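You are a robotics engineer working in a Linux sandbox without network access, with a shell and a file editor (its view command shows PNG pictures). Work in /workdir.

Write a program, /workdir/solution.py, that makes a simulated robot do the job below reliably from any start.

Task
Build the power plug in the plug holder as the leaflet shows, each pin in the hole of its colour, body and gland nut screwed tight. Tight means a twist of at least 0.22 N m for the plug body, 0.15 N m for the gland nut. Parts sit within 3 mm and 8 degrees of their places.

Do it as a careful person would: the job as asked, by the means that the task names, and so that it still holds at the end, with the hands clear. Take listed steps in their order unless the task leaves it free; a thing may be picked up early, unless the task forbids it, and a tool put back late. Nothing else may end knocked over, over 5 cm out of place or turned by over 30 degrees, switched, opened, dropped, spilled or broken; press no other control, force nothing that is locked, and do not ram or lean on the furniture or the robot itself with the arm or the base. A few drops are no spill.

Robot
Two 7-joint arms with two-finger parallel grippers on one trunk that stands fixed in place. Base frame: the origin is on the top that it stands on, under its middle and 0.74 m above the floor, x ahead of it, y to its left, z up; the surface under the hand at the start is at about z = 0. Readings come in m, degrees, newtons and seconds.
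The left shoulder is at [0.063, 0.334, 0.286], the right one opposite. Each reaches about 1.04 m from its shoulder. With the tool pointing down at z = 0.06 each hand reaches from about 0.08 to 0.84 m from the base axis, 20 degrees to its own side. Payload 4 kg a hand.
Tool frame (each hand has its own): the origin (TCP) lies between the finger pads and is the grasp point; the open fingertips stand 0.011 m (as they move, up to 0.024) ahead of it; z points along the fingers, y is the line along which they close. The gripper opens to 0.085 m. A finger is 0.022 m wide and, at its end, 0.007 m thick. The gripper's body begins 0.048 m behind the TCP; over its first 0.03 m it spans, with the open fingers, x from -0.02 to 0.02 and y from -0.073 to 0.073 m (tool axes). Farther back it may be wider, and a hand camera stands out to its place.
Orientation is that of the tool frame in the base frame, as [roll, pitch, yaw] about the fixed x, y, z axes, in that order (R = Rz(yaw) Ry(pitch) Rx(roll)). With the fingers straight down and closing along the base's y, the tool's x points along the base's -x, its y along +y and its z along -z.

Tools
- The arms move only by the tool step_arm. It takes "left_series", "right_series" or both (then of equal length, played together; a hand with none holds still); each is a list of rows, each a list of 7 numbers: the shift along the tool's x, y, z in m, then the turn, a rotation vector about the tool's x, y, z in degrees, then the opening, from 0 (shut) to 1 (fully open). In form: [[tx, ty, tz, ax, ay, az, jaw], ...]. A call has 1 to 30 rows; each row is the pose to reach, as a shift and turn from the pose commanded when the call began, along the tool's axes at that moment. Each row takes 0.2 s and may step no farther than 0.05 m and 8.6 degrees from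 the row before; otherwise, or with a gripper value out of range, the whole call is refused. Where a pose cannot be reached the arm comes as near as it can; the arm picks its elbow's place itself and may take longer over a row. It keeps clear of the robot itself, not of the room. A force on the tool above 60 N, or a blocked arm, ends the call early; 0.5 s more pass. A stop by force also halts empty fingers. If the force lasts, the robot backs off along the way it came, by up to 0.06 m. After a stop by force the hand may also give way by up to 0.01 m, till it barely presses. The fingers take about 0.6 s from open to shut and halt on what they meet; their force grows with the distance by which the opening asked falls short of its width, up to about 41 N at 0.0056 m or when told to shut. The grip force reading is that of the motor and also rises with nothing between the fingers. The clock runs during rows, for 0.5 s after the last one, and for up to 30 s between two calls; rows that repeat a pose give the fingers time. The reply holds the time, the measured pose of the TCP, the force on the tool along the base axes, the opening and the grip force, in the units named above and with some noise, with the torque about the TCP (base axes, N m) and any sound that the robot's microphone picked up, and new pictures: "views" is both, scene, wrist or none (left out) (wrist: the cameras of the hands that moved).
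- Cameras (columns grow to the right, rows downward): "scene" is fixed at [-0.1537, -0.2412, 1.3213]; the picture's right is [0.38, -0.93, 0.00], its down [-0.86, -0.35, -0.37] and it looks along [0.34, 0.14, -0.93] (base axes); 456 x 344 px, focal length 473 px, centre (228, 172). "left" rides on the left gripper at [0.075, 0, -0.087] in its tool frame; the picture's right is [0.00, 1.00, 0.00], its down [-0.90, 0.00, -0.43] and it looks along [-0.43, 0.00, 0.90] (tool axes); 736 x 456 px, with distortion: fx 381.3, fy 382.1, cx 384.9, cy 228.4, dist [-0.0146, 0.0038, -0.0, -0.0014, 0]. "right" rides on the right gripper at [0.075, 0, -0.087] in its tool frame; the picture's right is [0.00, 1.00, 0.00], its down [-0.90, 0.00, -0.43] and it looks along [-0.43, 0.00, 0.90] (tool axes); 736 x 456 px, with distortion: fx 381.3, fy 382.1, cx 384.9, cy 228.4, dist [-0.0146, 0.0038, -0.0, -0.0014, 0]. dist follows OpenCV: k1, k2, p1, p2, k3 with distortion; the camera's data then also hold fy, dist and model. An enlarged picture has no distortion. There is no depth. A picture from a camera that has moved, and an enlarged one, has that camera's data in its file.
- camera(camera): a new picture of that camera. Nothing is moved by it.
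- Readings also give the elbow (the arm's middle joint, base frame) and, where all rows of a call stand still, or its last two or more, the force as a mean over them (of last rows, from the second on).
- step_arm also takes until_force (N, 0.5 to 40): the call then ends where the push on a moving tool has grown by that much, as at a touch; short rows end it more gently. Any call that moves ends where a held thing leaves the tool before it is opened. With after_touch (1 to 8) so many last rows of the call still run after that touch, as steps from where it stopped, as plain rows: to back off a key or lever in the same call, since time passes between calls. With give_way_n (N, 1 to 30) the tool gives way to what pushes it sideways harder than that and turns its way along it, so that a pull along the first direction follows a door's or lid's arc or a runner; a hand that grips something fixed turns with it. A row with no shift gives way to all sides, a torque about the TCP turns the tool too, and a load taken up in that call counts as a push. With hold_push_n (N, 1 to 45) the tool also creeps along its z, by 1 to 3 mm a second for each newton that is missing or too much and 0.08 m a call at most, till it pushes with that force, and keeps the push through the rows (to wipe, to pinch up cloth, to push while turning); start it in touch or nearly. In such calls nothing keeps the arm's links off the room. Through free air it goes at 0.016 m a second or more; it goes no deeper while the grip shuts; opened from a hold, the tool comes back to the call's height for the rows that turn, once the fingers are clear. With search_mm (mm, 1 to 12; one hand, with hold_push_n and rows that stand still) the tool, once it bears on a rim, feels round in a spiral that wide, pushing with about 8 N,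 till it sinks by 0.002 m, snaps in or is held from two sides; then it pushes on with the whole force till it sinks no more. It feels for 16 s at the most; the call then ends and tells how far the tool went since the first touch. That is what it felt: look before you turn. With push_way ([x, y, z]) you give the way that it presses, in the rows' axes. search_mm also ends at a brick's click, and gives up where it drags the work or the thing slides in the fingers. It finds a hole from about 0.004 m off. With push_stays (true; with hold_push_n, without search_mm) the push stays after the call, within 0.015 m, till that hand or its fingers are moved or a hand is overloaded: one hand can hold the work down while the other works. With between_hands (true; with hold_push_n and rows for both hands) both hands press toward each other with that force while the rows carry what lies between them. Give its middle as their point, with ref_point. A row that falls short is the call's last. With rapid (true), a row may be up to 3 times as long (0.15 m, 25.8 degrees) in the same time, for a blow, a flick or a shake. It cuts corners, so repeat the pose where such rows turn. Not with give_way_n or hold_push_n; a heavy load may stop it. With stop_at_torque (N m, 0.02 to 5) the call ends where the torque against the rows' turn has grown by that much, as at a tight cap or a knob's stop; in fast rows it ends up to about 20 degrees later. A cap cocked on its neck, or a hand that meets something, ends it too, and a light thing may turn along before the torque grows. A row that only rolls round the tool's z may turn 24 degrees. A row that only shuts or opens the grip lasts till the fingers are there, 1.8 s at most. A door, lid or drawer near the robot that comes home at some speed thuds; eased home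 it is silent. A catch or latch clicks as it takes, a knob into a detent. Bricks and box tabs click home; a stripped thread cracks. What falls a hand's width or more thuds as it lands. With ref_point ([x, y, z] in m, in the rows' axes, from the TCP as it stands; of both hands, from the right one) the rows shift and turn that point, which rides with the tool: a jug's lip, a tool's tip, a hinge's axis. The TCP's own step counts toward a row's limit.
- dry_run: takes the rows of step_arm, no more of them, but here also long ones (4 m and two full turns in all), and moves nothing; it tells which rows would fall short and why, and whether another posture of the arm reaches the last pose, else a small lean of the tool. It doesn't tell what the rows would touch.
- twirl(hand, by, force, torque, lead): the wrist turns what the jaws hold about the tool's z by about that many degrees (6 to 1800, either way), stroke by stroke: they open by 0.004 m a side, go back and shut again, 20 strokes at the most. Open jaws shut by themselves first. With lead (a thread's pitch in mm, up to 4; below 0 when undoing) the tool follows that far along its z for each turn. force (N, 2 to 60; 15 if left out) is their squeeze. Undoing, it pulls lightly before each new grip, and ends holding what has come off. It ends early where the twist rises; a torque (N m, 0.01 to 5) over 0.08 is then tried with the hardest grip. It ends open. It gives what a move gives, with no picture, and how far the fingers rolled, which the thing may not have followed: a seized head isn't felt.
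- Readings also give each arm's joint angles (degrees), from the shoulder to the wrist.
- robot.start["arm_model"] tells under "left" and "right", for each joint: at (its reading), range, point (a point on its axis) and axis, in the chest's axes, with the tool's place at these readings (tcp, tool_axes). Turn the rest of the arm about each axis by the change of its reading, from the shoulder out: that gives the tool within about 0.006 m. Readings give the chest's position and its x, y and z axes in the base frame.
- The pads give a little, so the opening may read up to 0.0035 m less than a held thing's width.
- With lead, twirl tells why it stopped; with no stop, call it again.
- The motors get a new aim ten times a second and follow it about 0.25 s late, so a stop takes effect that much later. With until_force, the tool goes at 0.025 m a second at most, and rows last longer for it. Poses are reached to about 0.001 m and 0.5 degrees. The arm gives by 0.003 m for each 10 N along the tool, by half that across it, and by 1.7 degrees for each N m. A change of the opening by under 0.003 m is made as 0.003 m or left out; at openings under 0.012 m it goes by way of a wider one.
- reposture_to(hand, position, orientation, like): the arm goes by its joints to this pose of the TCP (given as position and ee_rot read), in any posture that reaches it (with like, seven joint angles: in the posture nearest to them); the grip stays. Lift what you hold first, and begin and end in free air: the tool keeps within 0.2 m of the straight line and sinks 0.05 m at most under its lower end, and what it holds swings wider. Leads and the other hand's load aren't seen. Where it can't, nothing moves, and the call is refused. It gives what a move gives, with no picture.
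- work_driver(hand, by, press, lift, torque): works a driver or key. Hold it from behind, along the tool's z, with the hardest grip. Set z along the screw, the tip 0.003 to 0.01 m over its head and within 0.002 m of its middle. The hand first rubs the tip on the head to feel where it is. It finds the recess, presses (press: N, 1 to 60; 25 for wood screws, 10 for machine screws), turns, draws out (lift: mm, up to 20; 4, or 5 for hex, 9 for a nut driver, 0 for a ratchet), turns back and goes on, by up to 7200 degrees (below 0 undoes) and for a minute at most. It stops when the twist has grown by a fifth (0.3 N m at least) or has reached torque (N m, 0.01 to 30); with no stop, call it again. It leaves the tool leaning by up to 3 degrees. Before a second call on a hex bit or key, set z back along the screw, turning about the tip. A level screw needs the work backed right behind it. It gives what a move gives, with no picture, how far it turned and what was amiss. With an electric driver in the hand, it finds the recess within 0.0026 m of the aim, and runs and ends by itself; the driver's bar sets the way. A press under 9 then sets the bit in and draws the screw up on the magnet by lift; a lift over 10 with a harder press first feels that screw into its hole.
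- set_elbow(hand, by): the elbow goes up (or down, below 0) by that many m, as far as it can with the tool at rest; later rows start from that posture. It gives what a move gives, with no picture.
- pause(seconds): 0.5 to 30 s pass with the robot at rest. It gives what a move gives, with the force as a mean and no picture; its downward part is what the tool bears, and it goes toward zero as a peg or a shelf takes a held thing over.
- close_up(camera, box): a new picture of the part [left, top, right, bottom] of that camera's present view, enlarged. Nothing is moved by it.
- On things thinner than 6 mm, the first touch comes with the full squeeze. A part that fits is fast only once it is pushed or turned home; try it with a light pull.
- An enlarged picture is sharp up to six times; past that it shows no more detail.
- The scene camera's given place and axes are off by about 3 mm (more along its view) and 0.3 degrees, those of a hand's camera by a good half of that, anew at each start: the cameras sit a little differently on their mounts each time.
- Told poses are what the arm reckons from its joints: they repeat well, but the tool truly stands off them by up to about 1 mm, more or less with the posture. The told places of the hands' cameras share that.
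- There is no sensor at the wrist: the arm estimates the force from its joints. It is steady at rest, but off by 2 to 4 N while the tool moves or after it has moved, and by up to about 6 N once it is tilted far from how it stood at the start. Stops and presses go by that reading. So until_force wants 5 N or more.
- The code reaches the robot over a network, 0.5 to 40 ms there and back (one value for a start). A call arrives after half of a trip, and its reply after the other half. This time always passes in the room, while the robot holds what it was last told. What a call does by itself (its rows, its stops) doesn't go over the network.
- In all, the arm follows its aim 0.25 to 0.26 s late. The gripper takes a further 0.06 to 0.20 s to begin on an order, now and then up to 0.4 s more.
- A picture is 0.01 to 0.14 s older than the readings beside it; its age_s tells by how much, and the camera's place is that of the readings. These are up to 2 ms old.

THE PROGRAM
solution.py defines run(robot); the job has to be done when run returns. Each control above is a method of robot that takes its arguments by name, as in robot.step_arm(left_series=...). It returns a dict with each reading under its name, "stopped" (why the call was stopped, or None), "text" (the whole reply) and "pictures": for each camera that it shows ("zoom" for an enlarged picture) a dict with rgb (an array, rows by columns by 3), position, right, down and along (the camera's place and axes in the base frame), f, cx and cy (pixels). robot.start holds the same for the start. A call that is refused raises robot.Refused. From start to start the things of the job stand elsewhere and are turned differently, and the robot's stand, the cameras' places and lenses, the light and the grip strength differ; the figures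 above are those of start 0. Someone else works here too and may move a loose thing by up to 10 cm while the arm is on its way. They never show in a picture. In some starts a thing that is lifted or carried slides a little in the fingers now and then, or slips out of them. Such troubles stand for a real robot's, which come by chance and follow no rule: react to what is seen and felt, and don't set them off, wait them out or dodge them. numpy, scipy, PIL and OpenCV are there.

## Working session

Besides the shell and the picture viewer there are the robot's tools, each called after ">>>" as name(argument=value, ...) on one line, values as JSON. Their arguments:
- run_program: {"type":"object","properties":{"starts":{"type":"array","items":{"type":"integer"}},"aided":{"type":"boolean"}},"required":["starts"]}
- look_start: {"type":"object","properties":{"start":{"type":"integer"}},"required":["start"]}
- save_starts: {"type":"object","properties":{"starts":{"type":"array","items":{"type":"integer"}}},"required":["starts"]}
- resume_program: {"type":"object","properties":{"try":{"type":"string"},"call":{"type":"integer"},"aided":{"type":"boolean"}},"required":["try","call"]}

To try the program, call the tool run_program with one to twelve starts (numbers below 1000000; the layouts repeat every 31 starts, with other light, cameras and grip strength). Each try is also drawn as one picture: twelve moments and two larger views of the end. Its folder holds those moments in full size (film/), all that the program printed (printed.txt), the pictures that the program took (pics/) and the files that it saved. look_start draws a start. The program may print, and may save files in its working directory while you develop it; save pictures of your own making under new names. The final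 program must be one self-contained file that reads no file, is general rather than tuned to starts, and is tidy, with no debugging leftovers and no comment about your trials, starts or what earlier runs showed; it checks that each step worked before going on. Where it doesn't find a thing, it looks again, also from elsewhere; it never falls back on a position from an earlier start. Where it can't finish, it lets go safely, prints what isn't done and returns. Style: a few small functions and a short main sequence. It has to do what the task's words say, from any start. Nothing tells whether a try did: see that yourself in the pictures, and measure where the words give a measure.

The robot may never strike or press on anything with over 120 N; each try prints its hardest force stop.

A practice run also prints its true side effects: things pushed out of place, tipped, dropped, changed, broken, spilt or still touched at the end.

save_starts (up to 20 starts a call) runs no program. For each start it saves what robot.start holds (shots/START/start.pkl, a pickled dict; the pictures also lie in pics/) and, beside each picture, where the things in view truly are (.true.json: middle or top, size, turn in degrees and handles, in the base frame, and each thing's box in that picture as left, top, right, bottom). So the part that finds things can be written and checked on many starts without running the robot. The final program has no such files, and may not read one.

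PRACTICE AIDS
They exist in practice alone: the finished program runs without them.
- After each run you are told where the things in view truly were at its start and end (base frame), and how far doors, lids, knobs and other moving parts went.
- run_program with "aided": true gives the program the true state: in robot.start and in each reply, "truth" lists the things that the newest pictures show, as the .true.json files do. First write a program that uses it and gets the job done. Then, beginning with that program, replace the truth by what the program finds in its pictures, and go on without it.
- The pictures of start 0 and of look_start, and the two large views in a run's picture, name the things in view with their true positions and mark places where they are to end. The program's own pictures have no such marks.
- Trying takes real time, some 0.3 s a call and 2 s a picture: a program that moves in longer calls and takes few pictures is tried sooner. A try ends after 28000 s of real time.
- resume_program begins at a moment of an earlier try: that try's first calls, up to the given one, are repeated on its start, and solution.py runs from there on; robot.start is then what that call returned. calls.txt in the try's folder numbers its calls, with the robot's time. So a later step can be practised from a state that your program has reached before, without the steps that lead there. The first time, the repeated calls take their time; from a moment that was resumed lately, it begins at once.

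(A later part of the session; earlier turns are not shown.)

>>> run_program(starts=[150,151,152,153,154,155,156,157,158,159,160,161], aided=true)

```text
start 150: the program ran to its end; ended at 1260 s after 675 calls; force stops 0; side effects: none; picture: runs/073_start150/film.png
truly, at the start (base frame, m): plug shell middle [0.252, 0.115, 0.032], turned 82.0 degrees; contact carrier middle [0.355, 0.554, 0.015], turned -25.0 degrees; green contact pin middle [0.23, -0.148, 0.049], turned -90.0 degrees; pin retainer middle [0.231, 0.437, 0.006], turned 131.0 degrees; sealing ring middle [0.229, 0.345, 0.004], turned 148.0 degrees; clamping cage middle [0.145, -0.187, 0.012], turned -157.0 degrees; cable grommet middle [0.361, -0.141, 0.013], turned -81.0 degrees; plug body middle [0.405, 0.288, 0.03], turned 146.0 degrees; gland nut middle [0.3, 0.028, 0.017], turned 21.0 degrees; leaflet middle [0.59, 0.144, 0.133], turned -93.0 degrees; parts carton middle [0.605, -0.24, 0.075], turned -92.0 degrees
truly, at the end (base frame, m): plug shell middle [0.238, 0.225, 0.042], turned -91.0 degrees; sealing ring middle [0.24, 0.224, 0.061], turned 156.0 degrees; clamping cage middle [0.24, 0.225, 0.141], turned -128.0 degrees; cable grommet middle [0.24, 0.224, 0.149], turned -74.0 degrees; plug body middle [0.24, 0.225, 0.104], turned 1.0 degrees; gland nut middle [0.24, 0.225, 0.15], turned 98.0 degrees

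start 151: the program ran to its end; ended at 1304 s after 651 calls; force stops 0; side effects: none; picture: runs/073_start151/film.png
truly, at the start (base frame, m): plug shell middle [0.063, 0.546, 0.032], turned 140.0 degrees; contact carrier middle [0.33, 0.359, 0.015], turned 103.0 degrees; green contact pin middle [0.18, -0.098, 0.049], turned -90.0 degrees; brown contact pin middle [0.18, 0.016, 0.048], turned -90.0 degrees; black contact pin middle [0.18, -0.136, 0.048], turned -90.0 degrees; grey contact pin middle [0.18, -0.022, 0.048], turned -90.0 degrees; blue contact pin middle [0.18, -0.06, 0.048], turned -90.0 degrees; sealing ring middle [0.165, 0.39, 0.004], turned -55.0 degrees; clamping cage middle [0.375, 0.222, 0.012], turned 108.0 degrees; cable grommet middle [0.302, 0.146, 0.013], turned -77.0 degrees; plug body middle [0.282, 0.259, 0.03], turned 57.0 degrees; gland nut middle [0.23, 0.154, 0.017], turned 104.0 degrees; parts carton middle [0.555, 0.61, 0.075], turned -87.0 degrees; leaflet middle [0.524, 0.187, 0.133], turned -85.0 degrees; parts carton middle [0.555, -0.19, 0.075], turned -92.0 degrees
truly, at the end (base frame, m): plug shell middle [0.189, 0.275, 0.042], turned -91.0 degrees; contact carrier middle [0.189, 0.276, 0.069], turned -89.0 degrees; pin retainer middle [0.19, 0.276, 0.092], turned 127.0 degrees; sealing ring middle [0.19, 0.275, 0.061], turned -61.0 degrees; clamping cage middle [0.19, 0.276, 0.141], turned 162.0 degrees; cable grommet middle [0.19, 0.276, 0.149], turned -86.0 degrees; plug body middle [0.19, 0.275, 0.104], turned 18.0 degrees; gland nut middle [0.19, 0.275, 0.15], turned -73.0 degrees

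start 152: the program ran to its end; ended at 1229 s after 653 calls; force stops 0; side effects: none; picture: runs/073_start152/film.png
truly, at the start (base frame, m): plug shell middle [0.277, 0.132, 0.032], turned -82.0 degrees; contact carrier middle [0.05, -0.098, 0.015], turned -12.0 degrees; green contact pin middle [0.18, -0.398, 0.049], turned -90.0 degrees; brown contact pin middle [0.18, -0.284, 0.048], turned -90.0 degrees; black contact pin middle [0.18, -0.436, 0.048], turned -90.0 degrees; grey contact pin middle [0.18, -0.322, 0.048], turned -90.0 degrees; blue contact pin middle [0.18, -0.36, 0.048], turned -90.0 degrees; pin retainer middle [0.292, 0.253, 0.006], turned 93.0 degrees; sealing ring middle [0.323, -0.003, 0.004], turned 134.0 degrees; clamping cage middle [0.232, -0.228, 0.012], turned -167.0 degrees; cable grommet middle [0.262, -0.133, 0.013], turned 104.0 degrees; plug body middle [-0.037, 0.13, 0.03], turned 161.0 degrees; gland nut middle [0.31, -0.376, 0.017], turned -100.0 degrees; leaflet middle [0.508, -0.094, 0.133], turned -96.0 degrees; parts carton middle [0.555, -0.49, 0.075], turned -92.0 degrees
truly, at the end (base frame, m): plug shell middle [0.188, -0.025, 0.042], turned -91.0 degrees; contact carrier middle [0.188, -0.025, 0.069], turned -91.0 degrees; green contact pin middle [0.174, -0.025, 0.062], turned -138.0 degrees; brown contact pin middle [0.184, -0.04, 0.063], turned 76.0 degrees; grey contact pin middle [0.202, -0.017, 0.063], turned -90.0 degrees; blue contact pin middle [0.185, -0.011, 0.063], turned 25.0 degrees; pin retainer middle [0.189, -0.025, 0.092], turned 53.0 degrees; sealing ring middle [0.19, -0.025, 0.061], turned 106.0 degrees; clamping cage middle [0.19, -0.025, 0.141], turned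 -172.0 degrees; cable grommet middle [0.191, -0.025, 0.149], turned 108.0 degrees; plug body middle [0.19, -0.025, 0.104], turned 31.0 degrees; gland nut middle [0.19, -0.025, 0.15], turned 154.0 degrees

start 153: the program ran to its end; ended at 1459 s after 741 calls; force stops 0; side effects: none; picture: runs/073_start153/film.png
truly, at the start (base frame, m): plug shell middle [0.262, 0.104, 0.032], turned -71.0 degrees; contact carrier middle [0.029, 0.428, 0.015], turned 154.0 degrees; green contact pin middle [0.13, -0.148, 0.049], turned -90.0 degrees; black contact pin middle [0.13, -0.186, 0.048], turned -90.0 degrees; grey contact pin middle [0.13, -0.072, 0.048], turned -90.0 degrees; blue contact pin middle [0.13, -0.11, 0.048], turned -90.0 degrees; pin retainer middle [0.248, 0.212, 0.006], turned 148.0 degrees; sealing ring middle [0.192, 0.39, 0.004], turned 159.0 degrees; clamping cage middle [0.221, -0.283, 0.012], turned 4.0 degrees; cable grommet middle [0.025, -0.105, 0.013], turned -125.0 degrees; plug body middle [0.238, 0.55, 0.03], turned 169.0 degrees; gland nut middle [0.228, -0.105, 0.017], turned -128.0 degrees; parts carton middle [0.505, -0.24, 0.075], turned -92.0 degrees; leaflet middle [0.505, 0.153, 0.133], turned -83.0 degrees
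truly, at the end (base frame, m): plug shell middle [0.139, 0.225, 0.042], turned -90.0 degrees; contact carrier middle [0.139, 0.224, 0.069], turned -91.0 degrees; green contact pin middle [0.126, 0.225, 0.062], turned 149.0 degrees; brown contact pin middle [0.135, 0.21, 0.063], turned -25.0 degrees; black contact pin middle [0.153, 0.216, 0.063], turned -121.0 degrees; grey contact pin middle [0.153, 0.233, 0.063], turned -165.0 degrees; blue contact pin middle [0.136, 0.239, 0.063], turned -120.0 degrees; pin retainer middle [0.374, 0.218, 0.024], turned 4.0 degrees; sealing ring middle [0.192, 0.39, 0.004], turned 159.0 degrees; clamping cage middle [0.221, -0.283, 0.012], turned 4.0 degrees; cable grommet middle [0.025, -0.105, 0.013], turned -125.0 degrees; plug body middle [0.238, 0.55, 0.03], turned 169.0 degrees; gland nut middle [0.228, -0.105, 0.017], turned -128.0 degrees

start 154: the program ran to its end; ended at 1296 s after 699 calls; force stops 0; side effects: none; picture: runs/073_start154/film.png
truly, at the start (base frame, m): plug shell middle [0.129, 0.222, 0.032], turned 96.0 degrees; contact carrier middle [0.31, 0.247, 0.015], turned 149.0 degrees; green contact pin middle [0.28, -0.298, 0.049], turned -90.0 degrees; pin retainer middle [0.4, 0.256, 0.006], turned 117.0 degrees; sealing ring middle [0.161, 0.101, 0.004], turned 125.0 degrees; clamping cage middle [0.117, -0.214, 0.012], turned -156.0 degrees; cable grommet middle [0.5, -0.319, 0.013], turned 106.0 degrees; plug body middle [0.366, 0.103, 0.03], turned 89.0 degrees; gland nut middle [0.151, -0.289, 0.017], turned -75.0 degrees; leaflet middle [0.521, -0.015, 0.133], turned -90.0 degrees; parts carton middle [0.655, -0.39, 0.075], turned -92.0 degrees
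truly, at the end (base frame, m): plug shell middle [0.288, 0.075, 0.042], turned -91.0 degrees; contact carrier middle [0.289, 0.075, 0.069], turned -91.0 degrees; green contact pin middle [0.275, 0.075, 0.062], turned -110.0 degrees; brown contact pin middle [0.285, 0.06, 0.063], turned -31.0 degrees; black contact pin middle [0.302, 0.065, 0.063], turned -78.0 degrees; grey contact pin middle [0.303, 0.083, 0.063], turned -81.0 degrees; blue contact pin middle [0.286, 0.089, 0.063], turned -77.0 degrees; pin retainer middle [0.29, 0.074, 0.092], turned 125.0 degrees; sealing ring middle [0.29, 0.074, 0.061], turned 111.0 degrees; clamping cage middle [0.29, 0.075, 0.141], turned -135.0 degrees; cable grommet middle [0.29, 0.075, 0.149], turned 129.0 degrees; plug body middle [0.29, 0.075, 0.104], turned 68.0 degrees; gland nut middle [0.29, 0.075, 0.15], turned 112.0 degrees

start 155: the program ran to its end; ended at 1356 s after 720 calls; force stops 0; side effects: none; picture: runs/073_start155/film.png
truly, at the start (base frame, m): plug shell middle [0.262, 0.005, 0.032], turned 169.0 degrees; contact carrier middle [0.109, 0.142, 0.015], turned 171.0 degrees; pin retainer middle [0.408, 0.107, 0.006], turned -23.0 degrees; sealing ring middle [0.109, 0.029, 0.004], turned 86.0 degrees; clamping cage middle [0.447, -0.342, 0.012], turned -158.0 degrees; cable grommet middle [0.403, -0.171, 0.013], turned -177.0 degrees; plug body middle [0.317, 0.335, 0.03], turned 155.0 degrees; gland nut middle [0.103, -0.141, 0.017], turned -160.0 degrees; leaflet middle [0.594, 0.055, 0.133], turned -94.0 degrees; parts carton middle [0.605, -0.34, 0.075], turned -92.0 degrees
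truly, at the end (base frame, m): plug shell middle [0.239, 0.125, 0.042], turned -91.0 degrees; contact carrier middle [0.239, 0.125, 0.069], turned -93.0 degrees; green contact pin middle [0.226, 0.126, 0.062], turned -91.0 degrees; brown contact pin middle [0.235, 0.111, 0.063], turned -121.0 degrees; black contact pin middle [0.252, 0.115, 0.063], turned -77.0 degrees; grey contact pin middle [0.253, 0.133, 0.063], turned 126.0 degrees; blue contact pin middle [0.237, 0.14, 0.063], turned 119.0 degrees; pin retainer middle [0.241, 0.125, 0.092], turned -21.0 degrees; sealing ring middle [0.24, 0.125, 0.061], turned 31.0 degrees; clamping cage middle [0.24, 0.125, 0.141], turned -101.0 degrees; cable grommet middle [0.24, 0.125, 0.149], turned -139.0 degrees; plug body middle [0.24, 0.125, 0.104], turned -122.0 degrees; gland nut middle [0.24, 0.125, 0.15], turned 24.0 degrees

start 156: the program ran to its end; ended at 987 s after 551 calls; force stops 0; side effects: none; picture: runs/073_start156/film.png
truly, at the start (base frame, m): plug shell middle [0.341, 0.408, 0.032], turned -13.0 degrees; contact carrier middle [0.139, 0.052, 0.015], turned -118.0 degrees; green contact pin middle [0.23, -0.298, 0.049], turned -90.0 degrees; brown contact pin middle [0.23, -0.184, 0.048], turned -90.0 degrees; black contact pin middle [0.23, -0.336, 0.048], turned -90.0 degrees; grey contact pin middle [0.23, -0.222, 0.048], turned -90.0 degrees; blue contact pin middle [0.23, -0.26, 0.048], turned -90.0 degrees; pin retainer middle [0.338, 0.177, 0.006], turned -110.0 degrees; sealing ring middle [0.313, -0.092, 0.004], turned 0.0 degrees; clamping cage middle [0.356, 0.082, 0.012], turned 69.0 degrees; cable grommet middle [0.312, -0.187, 0.013], turned 127.0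 degrees; plug body middle [0.248, 0.261, 0.03], turned 84.0 degrees; gland nut middle [0.147, -0.215, 0.017], turned 94.0 degrees; leaflet middle [0.571, 0.008, 0.133], turned -73.0 degrees; parts carton middle [0.605, -0.39, 0.075], turned -92.0 degrees; parts carton middle [0.605, 0.41, 0.075], turned -87.0 degrees
truly, at the end (base frame, m): plug shell middle [0.238, 0.075, 0.042], turned -91.0 degrees; sealing ring middle [0.24, 0.075, 0.061], turned 30.0 degrees; clamping cage middle [0.24, 0.075, 0.141], turned 104.0 degrees; cable grommet middle [0.24, 0.075, 0.149], turned 141.0 degrees; plug body middle [0.24, 0.075, 0.104], turned 92.0 degrees; gland nut middle [0.24, 0.075, 0.15], turned 143.0 degrees

start 157: the program ran to its end; ended at 1309 s after 671 calls; force stops 0; side effects: none; picture: runs/073_start157/film.png
truly, at the start (base frame, m): plug shell middle [0.249, 0.016, 0.032], turned -4.0 degrees; contact carrier middle [0.184, 0.487, 0.015], turned -26.0 degrees; pin retainer middle [0.361, 0.124, 0.006], turned 26.0 degrees; sealing ring middle [0.384, 0.225, 0.004], turned -89.0 degrees; cable grommet middle [0.172, -0.263, 0.013], turned -119.0 degrees; plug body middle [0.432, 0.351, 0.03], turned -79.0 degrees; gland nut middle [0.124, 0.045, 0.017], turned 103.0 degrees; parts carton middle [0.605, -0.34, 0.075], turned -92.0 degrees; leaflet middle [0.582, 0.054, 0.133], turned -76.0 degrees
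truly, at the end (base frame, m): plug shell middle [0.239, 0.125, 0.042], turned -91.0 degrees; black contact pin middle [0.252, 0.116, 0.063], turned -91.0 degrees; sealing ring middle [0.24, 0.125, 0.061], turned -88.0 degrees; clamping cage middle [0.24, 0.124, 0.141], turned -25.0 degrees; cable grommet middle [0.239, 0.124, 0.149], turned -76.0 degrees; plug body middle [0.24, 0.124, 0.104], turned 29.0 degrees; gland nut middle [0.24, 0.124, 0.15], turned -80.0 degrees

start 158: the program ran to its end; ended at 1245 s after 626 calls; force stops 0; side effects: none; picture: runs/073_start158/film.png
truly, at the start (base frame, m): plug shell middle [0.251, 0.223, 0.032], turned -50.0 degrees; contact carrier middle [0.157, 0.333, 0.015], turned -112.0 degrees; green contact pin middle [0.28, -0.298, 0.049], turned -90.0 degrees; brown contact pin middle [0.28, -0.184, 0.048], turned -90.0 degrees; black contact pin middle [0.28, -0.336, 0.048], turned -90.0 degrees; grey contact pin middle [0.28, -0.222, 0.048], turned -90.0 degrees; blue contact pin middle [0.28, -0.26, 0.048], turned -90.0 degrees; pin retainer middle [0.426, 0.318, 0.006], turned -40.0 degrees; sealing ring middle [0.367, -0.114, 0.004], turned -168.0 degrees; clamping cage middle [0.442, -0.299, 0.012], turned -3.0 degrees; cable grommet middle [0.331, -0.364, 0.013], turned -4.0 degrees; plug body middle [0.451, 0.018, 0.03], turned -27.0 degrees; gland nut middle [0.197, -0.314, 0.017], turned 58.0 degrees; leaflet middle [0.646, -0.008, 0.133], turned -98.0 degrees; parts carton middle [0.655, -0.39, 0.075], turned -92.0 degrees
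truly, at the end (base frame, m): plug shell middle [0.288, 0.075, 0.042], turned -91.0 degrees; contact carrier middle [0.288, 0.075, 0.069], turned -90.0 degrees; green contact pin middle [0.274, 0.075, 0.062], turned -71.0 degrees; brown contact pin middle [0.285, 0.061, 0.063], turned -89.0 degrees; black contact pin middle [0.302, 0.066, 0.063], turned -30.0 degrees; grey contact pin middle [0.301, 0.084, 0.063], turned -104.0 degrees; blue contact pin middle [0.285, 0.089, 0.063], turned -60.0 degrees; pin retainer middle [0.289, 0.075, 0.092], turned -162.0 degrees; sealing ring middle [0.289, 0.075, 0.061], turned 170.0 degrees; cable grommet middle [0.289, 0.075, 0.149], turned 49.0 degrees; plug body middle [0.29, 0.075, 0.104], turned 39.0 degrees; gland nut middle [0.29, 0.075, 0.15], turned -106.0 degrees

start 159: the program ran to its end; ended at 1097 s after 617 calls; force stops 0; side effects: none; picture: runs/073_start159/film.png
truly, at the start (base frame, m): plug shell middle [0.205, 0.136, 0.032], turned -136.0 degrees; contact carrier middle [0.332, 0.267, 0.015], turned 47.0 degrees; green contact pin middle [0.23, -0.148, 0.049], turned -90.0 degrees; brown contact pin middle [0.23, -0.034, 0.048], turned -90.0 degrees; black contact pin middle [0.23, -0.186, 0.048], turned -90.0 degrees; grey contact pin middle [0.23, -0.072, 0.048], turned -90.0 degrees; blue contact pin middle [0.23, -0.11, 0.048], turned -90.0 degrees; pin retainer middle [0.292, 0.533, 0.006], turned -12.0 degrees; sealing ring middle [0.064, 0.2, 0.004], turned 56.0 degrees; clamping cage middle [0.363, 0.126, 0.012], turned 116.0 degrees; cable grommet middle [0.07, -0.124, 0.013], turned -74.0 degrees; plug body middle [0.174, 0.356, 0.03], turned 158.0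 degrees; gland nut middle [0.351, -0.171, 0.017], turned -167.0 degrees; parts carton middle [0.605, -0.24, 0.075], turned -92.0 degrees; leaflet middle [0.581, 0.175, 0.133], turned -82.0 degrees; parts carton middle [0.605, 0.56, 0.075], turned -87.0 degrees
truly, at the end (base frame, m): plug shell middle [0.238, 0.225, 0.042], turned -90.0 degrees; sealing ring middle [0.24, 0.225, 0.061], turned 62.0 degrees; clamping cage middle [0.24, 0.225, 0.141], turned -150.0 degrees; cable grommet middle [0.239, 0.225, 0.149], turned 6.0 degrees; plug body middle [0.24, 0.225, 0.104], turned -61.0 degrees; gland nut middle [0.24, 0.225, 0.15], turned 64.0 degrees

start 160: the program ran to its end; ended at 974 s after 545 calls; force stops 0; side effects: none; picture: runs/073_start160/film.png
truly, at the start (base frame, m): plug shell middle [0.337, 0.11, 0.032], turned -84.0 degrees; contact carrier middle [0.119, 0.186, 0.015], turned -142.0 degrees; green contact pin middle [0.23, -0.148, 0.049], turned -90.0 degrees; brown contact pin middle [0.23, -0.034, 0.048], turned -90.0 degrees; black contact pin middle [0.23, -0.186, 0.048], turned -90.0 degrees; grey contact pin middle [0.23, -0.072, 0.048], turned -90.0 degrees; blue contact pin middle [0.23, -0.11, 0.048], turned -90.0 degrees; pin retainer middle [0.257, 0.364, 0.006], turned 71.0 degrees; sealing ring middle [0.171, 0.037, 0.004], turned 132.0 degrees; clamping cage middle [0.369, 0.01, 0.012], turned 111.0 degrees; cable grommet middle [0.02, -0.176, 0.013], turned 1.0 degrees; plug body middle [0.354, 0.432, 0.03], turned -68.0 degrees; gland nut middle [0.305, -0.223, 0.017], turned -136.0 degrees; leaflet middle [0.602, 0.18, 0.133], turned -94.0 degrees; parts carton middle [0.605, -0.24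, 0.075], turned -92.0 degrees
truly, at the end (base frame, m): plug shell middle [0.238, 0.225, 0.042], turned -90.0 degrees; sealing ring middle [0.24, 0.225, 0.061], turned 120.0 degrees; cable grommet middle [0.24, 0.225, 0.149], turned 46.0 degrees; plug body middle [0.24, 0.225, 0.104], turned -117.0 degrees; gland nut middle [0.24, 0.225, 0.15], turned 63.0 degrees

start 161: the program ran to its end; ended at 2200 s after 1020 calls; force stops 0; side effects: none; picture: runs/073_start161/film.png
truly, at the start (base frame, m): plug shell middle [0.295, 0.23, 0.032], turned -79.0 degrees; contact carrier middle [0.013, 0.179, 0.015], turned -38.0 degrees; pin retainer middle [0.309, 0.335, 0.006], turned 76.0 degrees; sealing ring middle [0.026, 0.422, 0.004], turned 175.0 degrees; clamping cage middle [0.154, 0.102, 0.012], turned 144.0 degrees; cable grommet middle [-0.007, -0.104, 0.013], turned 51.0 degrees; plug body middle [0.279, 0.493, 0.03], turned -133.0 degrees; gland nut middle [0.191, -0.013, 0.017], turned -152.0 degrees; parts carton middle [0.505, 0.56, 0.075], turned -87.0 degrees; leaflet middle [0.507, 0.154, 0.133], turned -86.0 degrees; parts carton middle [0.505, -0.24, 0.075], turned -92.0 degrees
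truly, at the end (base frame, m): plug shell middle [0.139, 0.225, 0.042], turned -92.0 degrees; blue contact pin middle [0.071, -0.002, 0.005], turned -146.0 degrees; sealing ring middle [0.141, 0.224, 0.061], turned 123.0 degrees; clamping cage middle [0.14, 0.225, 0.141], turned 105.0 degrees; cable grommet middle [0.14, 0.224, 0.149], turned 42.0 degrees; plug body middle [0.141, 0.225, 0.104], turned -23.0 degrees; gland nut middle [0.141, 0.225, 0.15], turned 23.0 degrees
```

```bash
cd /workdir; cat dev/f0a.txt dev/f1a.txt | sort -n | grep -v "\[\]"; python3 dev/s2.py 073 | cut -c1-300
```

```text
e-ok'] 29s
25 ['body:cok'] 110s
30 ['body:cshove-ok'] 28s
== runs/073_start150
   shell ... DROP shell [178. 181. 112.] #52 S4<68 39 29 t89> ... put .... put ck+
   carrier .... DROP carrier [332. 439.  72.] #141 S1<332 478 15 t0> .... put ck+
   blue pin .. DROP blue pin [ 186. -108.  134.] #294 xxx S1<154 -56 5 t86> ... put ... put ck+
   body ... DROP body [412. 176.  72.] #454 S1<368 232 29 t109> .... put ck+ ck+
   grommet ... DROP grommet [385. -99.  64.] #573 S1<357 -134 13 t82> .... put ck+
== runs/073_start151
   carrier .... DROP carrier [189. 313. 152.] #96 ck? xxx S1<231 450 15 t180> .... put .... put .... put ck+
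   grey pin .. DROP grey pin [142.   5. 125.] #285 xxx S1<275 36 5 t86> ..... put ck+
== runs/073_start152
   carrier .... DROP carrier [108. -57. 146.] #91 S1<78 -70 15 t0> .... put ck+
   green pin .. DROP green pin [ 195. -372.  208.] #138 ... put ck+
   brown pin .. DROP brown pin [ 171. -228.  124.] #188 xxx S1<164 -204 5 t86> ... put ck+
   blue pin .. DROP blue pin [ 201. -292.  152.] #308 xxx S1<262 -260 5 t86> ... put ... put ck+
   body ... put ck+ ck+
== runs/073_start153
   carrier .... SLIP #96 SLIP #96 S1<296 369 15 t0> .... put ck+
   brown pin .. DROP brown pin [124.  -6. 152.] #174 xxx S1<125 27 8 t92> ..... put ... put ck+
   retainer .... DROP retainer [167. 220. 143.] #340 ck? xxx S10<374 218 24 t90> xxx S11 xxx S12 xxx S10 xxx S12x ck? xxx S11 FAIL 1450.9 #736 LOST retainer true [374. 218.  24.] ya FAIL  practice cap.
== runs/073_start154
   shell .... DROP shell [160. 235.  80.] #52 S1<190 192 28 t89> ... put .... put ck+
   green pin .. DROP green pin [ 182. -182.  120.] #163 S1<179 -179 6 t87> ... SLIP #185 xxx S1<152 -109 6 t87> ... put ck+
   black pin .. DROP black pin [ 258. -325.  152.] #268 ... put ck+
   grey pin .. DROP grey pin [ 225. -186.  120.] #309 xxx S1<238 -184 5 t86> ... put ck+
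   grommet ... SLIP #598 S1<366 -209 13 t0> ... put ck+
== runs/073_start155
   shell .... SLIP #53 S1<213 8 28 t89> ... DROP shell [373.   8.  71.] #76 S1<253 -74 32 t180> .... put .... put .... put ck+
   carrier .... DROP carrier [164. 120. 121.] #185 S1<156 125 15 t0> .... put ck+
   brown pin .. DROP brown pin [234.  12. 120.] #260 S1<236 3 5 t86> ... put ... put ck+
   grey pin .. DROP grey pin [ 289. -146.  120.] #347 xxx S1<302 -146 5 t86> ... put ck+
   blue pin .. DROP blue pin [ 273. -195.  127.] #401 xxx S1<291 -197 5 t86> ... put ck+
== runs/073_start156
   body ... DROP body [294. 204. 158.] #336 S1<297 207 40 t0> ... put ck+ ck+
   nut ... DROP nut [ 153. -125.   64.] #476 S1<166 -80 22 t90> .... put ck+ ck+
== runs/073_start157
   shell .... DROP shell [240. 125. 104.] #61 ck? xxx S1<297 -37 28 t89> ... put ... put .... put ck+
   carrier .... DROP carrier [219. 455.  72.] #177 S1<199 475 15 t0> .... put ck+
   blue pin .. DROP blue pin [160. -78. 120.] #317 S1<153 -70 5 t86> ... put ... put ck+
   nut ... DROP nut [145. 152. 112.] #591 S1<159 183 17 t0> ... put ck+ ck+
== runs/073_start158
   shell .... DROP shell [215. 214.  80.] #54 S1<362 269 32 t180> .... x S1 .... x S1 .... put .... put .... put ck+
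   green pin .. DROP green pin [ 259. -290.  152.] #227 ... put ck+
== runs/073_start159
   ring ... DROP ring [ 92. 185.  56.] #274 S1<60 192 4 t0> ... put ck-<241 226 71 t13> unhook ck-<240 224 66 t8> unhook ck-<240 225 65 t8>
   cage ... DROP cage [151.  86.  72.] #433 S1<207 93 14 t90> . x S1 .... put ... put ck+
   nut ... DROP nut [ 359. -151.   64.] #546 S1<355 -159 17 t0> ... put ck+ ck+
== runs/073_start160
   green pin .. DROP green pin [314. -99. 120.] #107 S1<330 -100 6 t87> ... put ck+
   black pin .. DROP black pin [ 229. -186.  157.] #180 ... put ck+
   nut ... DROP nut [ 336. -188.   64.] #473 S1<314 -220 17 t0> ... put ck+ ck+
== runs/073_start161
   blue pin .. DROP blue pin [ 88.  -9. 224.] #205 S6<72 -3 5 t86> ... S8 . S1 draw S7<71 -3 5 t87> xxx S7 xxx S7 S8 . draw S8 . draw S6<71 -2 5 t87> .. draw S5 . x . S8 . FAIL 1301.4 #615 LOST blue pin true [71. -2.  5.] yaw 1
   body ... DROP body [292. 351.  79.] #717 S1<278 366 29 t109> .... put ... put ck+ ck+
   cage ... DROP cage [ 54. 206. 140.] #845 S1<111 154 14 t90> ... put ck+
```

```bash
cd /workdir; ls; ls dev src 2>/dev/null | head -100; wc -l src/* dev/src/* 2>/dev/null; cat dev/build.sh
```

```text
dev
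log.txt
pics
runs
shots
solution.py
src
start0
dev:
a.png
a0.png
a1.png
b.png
ba.py
build.sh
cal.py
core.py
cov.py
data.py
drop.py
drop2.py
e1.py
e2.py
e3.py
e4.py
e5.py
ed.py
exp.py
f0.txt
f0a.txt
f1.txt
f1a.txt
feas.py
full.py
g1.py
g2.py
g3.py
g4.py
g5.py
g6.py
geo.py
he_left.npy
he_right.npy
hook.py
kin.py
l.sh
leaf.png
lib0.py
m.py
meas.py
mont.py
off.py
res.sh
s.py
s2.py
s_main.py
scene_m0.png
scene_m1.png
scene_m2.png
shapes0.py
shells.pkl
src_v1
src_v2
src_v3
src_v4
src_v5
t1.py
t10.py
t11.py
t12.py
t13.py
t14.py
t15.py
t16.py
t17.py
t18.py
t19.py
t2.py
t20.py
t21.py
t22.py
t23.py
t23_c.txt
t23_c2.txt
t23_s.txt
t23_s2.txt
t24.py
t25.py
t25_1.txt
t25_2.txt
t26.py
t26_0.txt
t26_1.txt
t27.py
t28.py
t3.py
t4.py
t5.py
t6.py
t7.py
t8.py
t9.py
tab.py
vis.py
x_data.py
x_lib.py
x_main.py
x_res.py
  110 src/1_geometry.py
  150 src/2_shapes.py
  168 src/3_vision.py
  185 src/4_room.py
  111 src/5_finding.py
  257 src/6_hand.py
  670 src/7_job.py
 1651 total
cd /workdir; cat src/[1-6]*.py > dev/core.py
if [ -f src/7_job.py ]; then cat src/[1-7]*.py > dev/full.py; cat dev/full.py "$@" > solution.py; python3 -c "import solution"; fi
```

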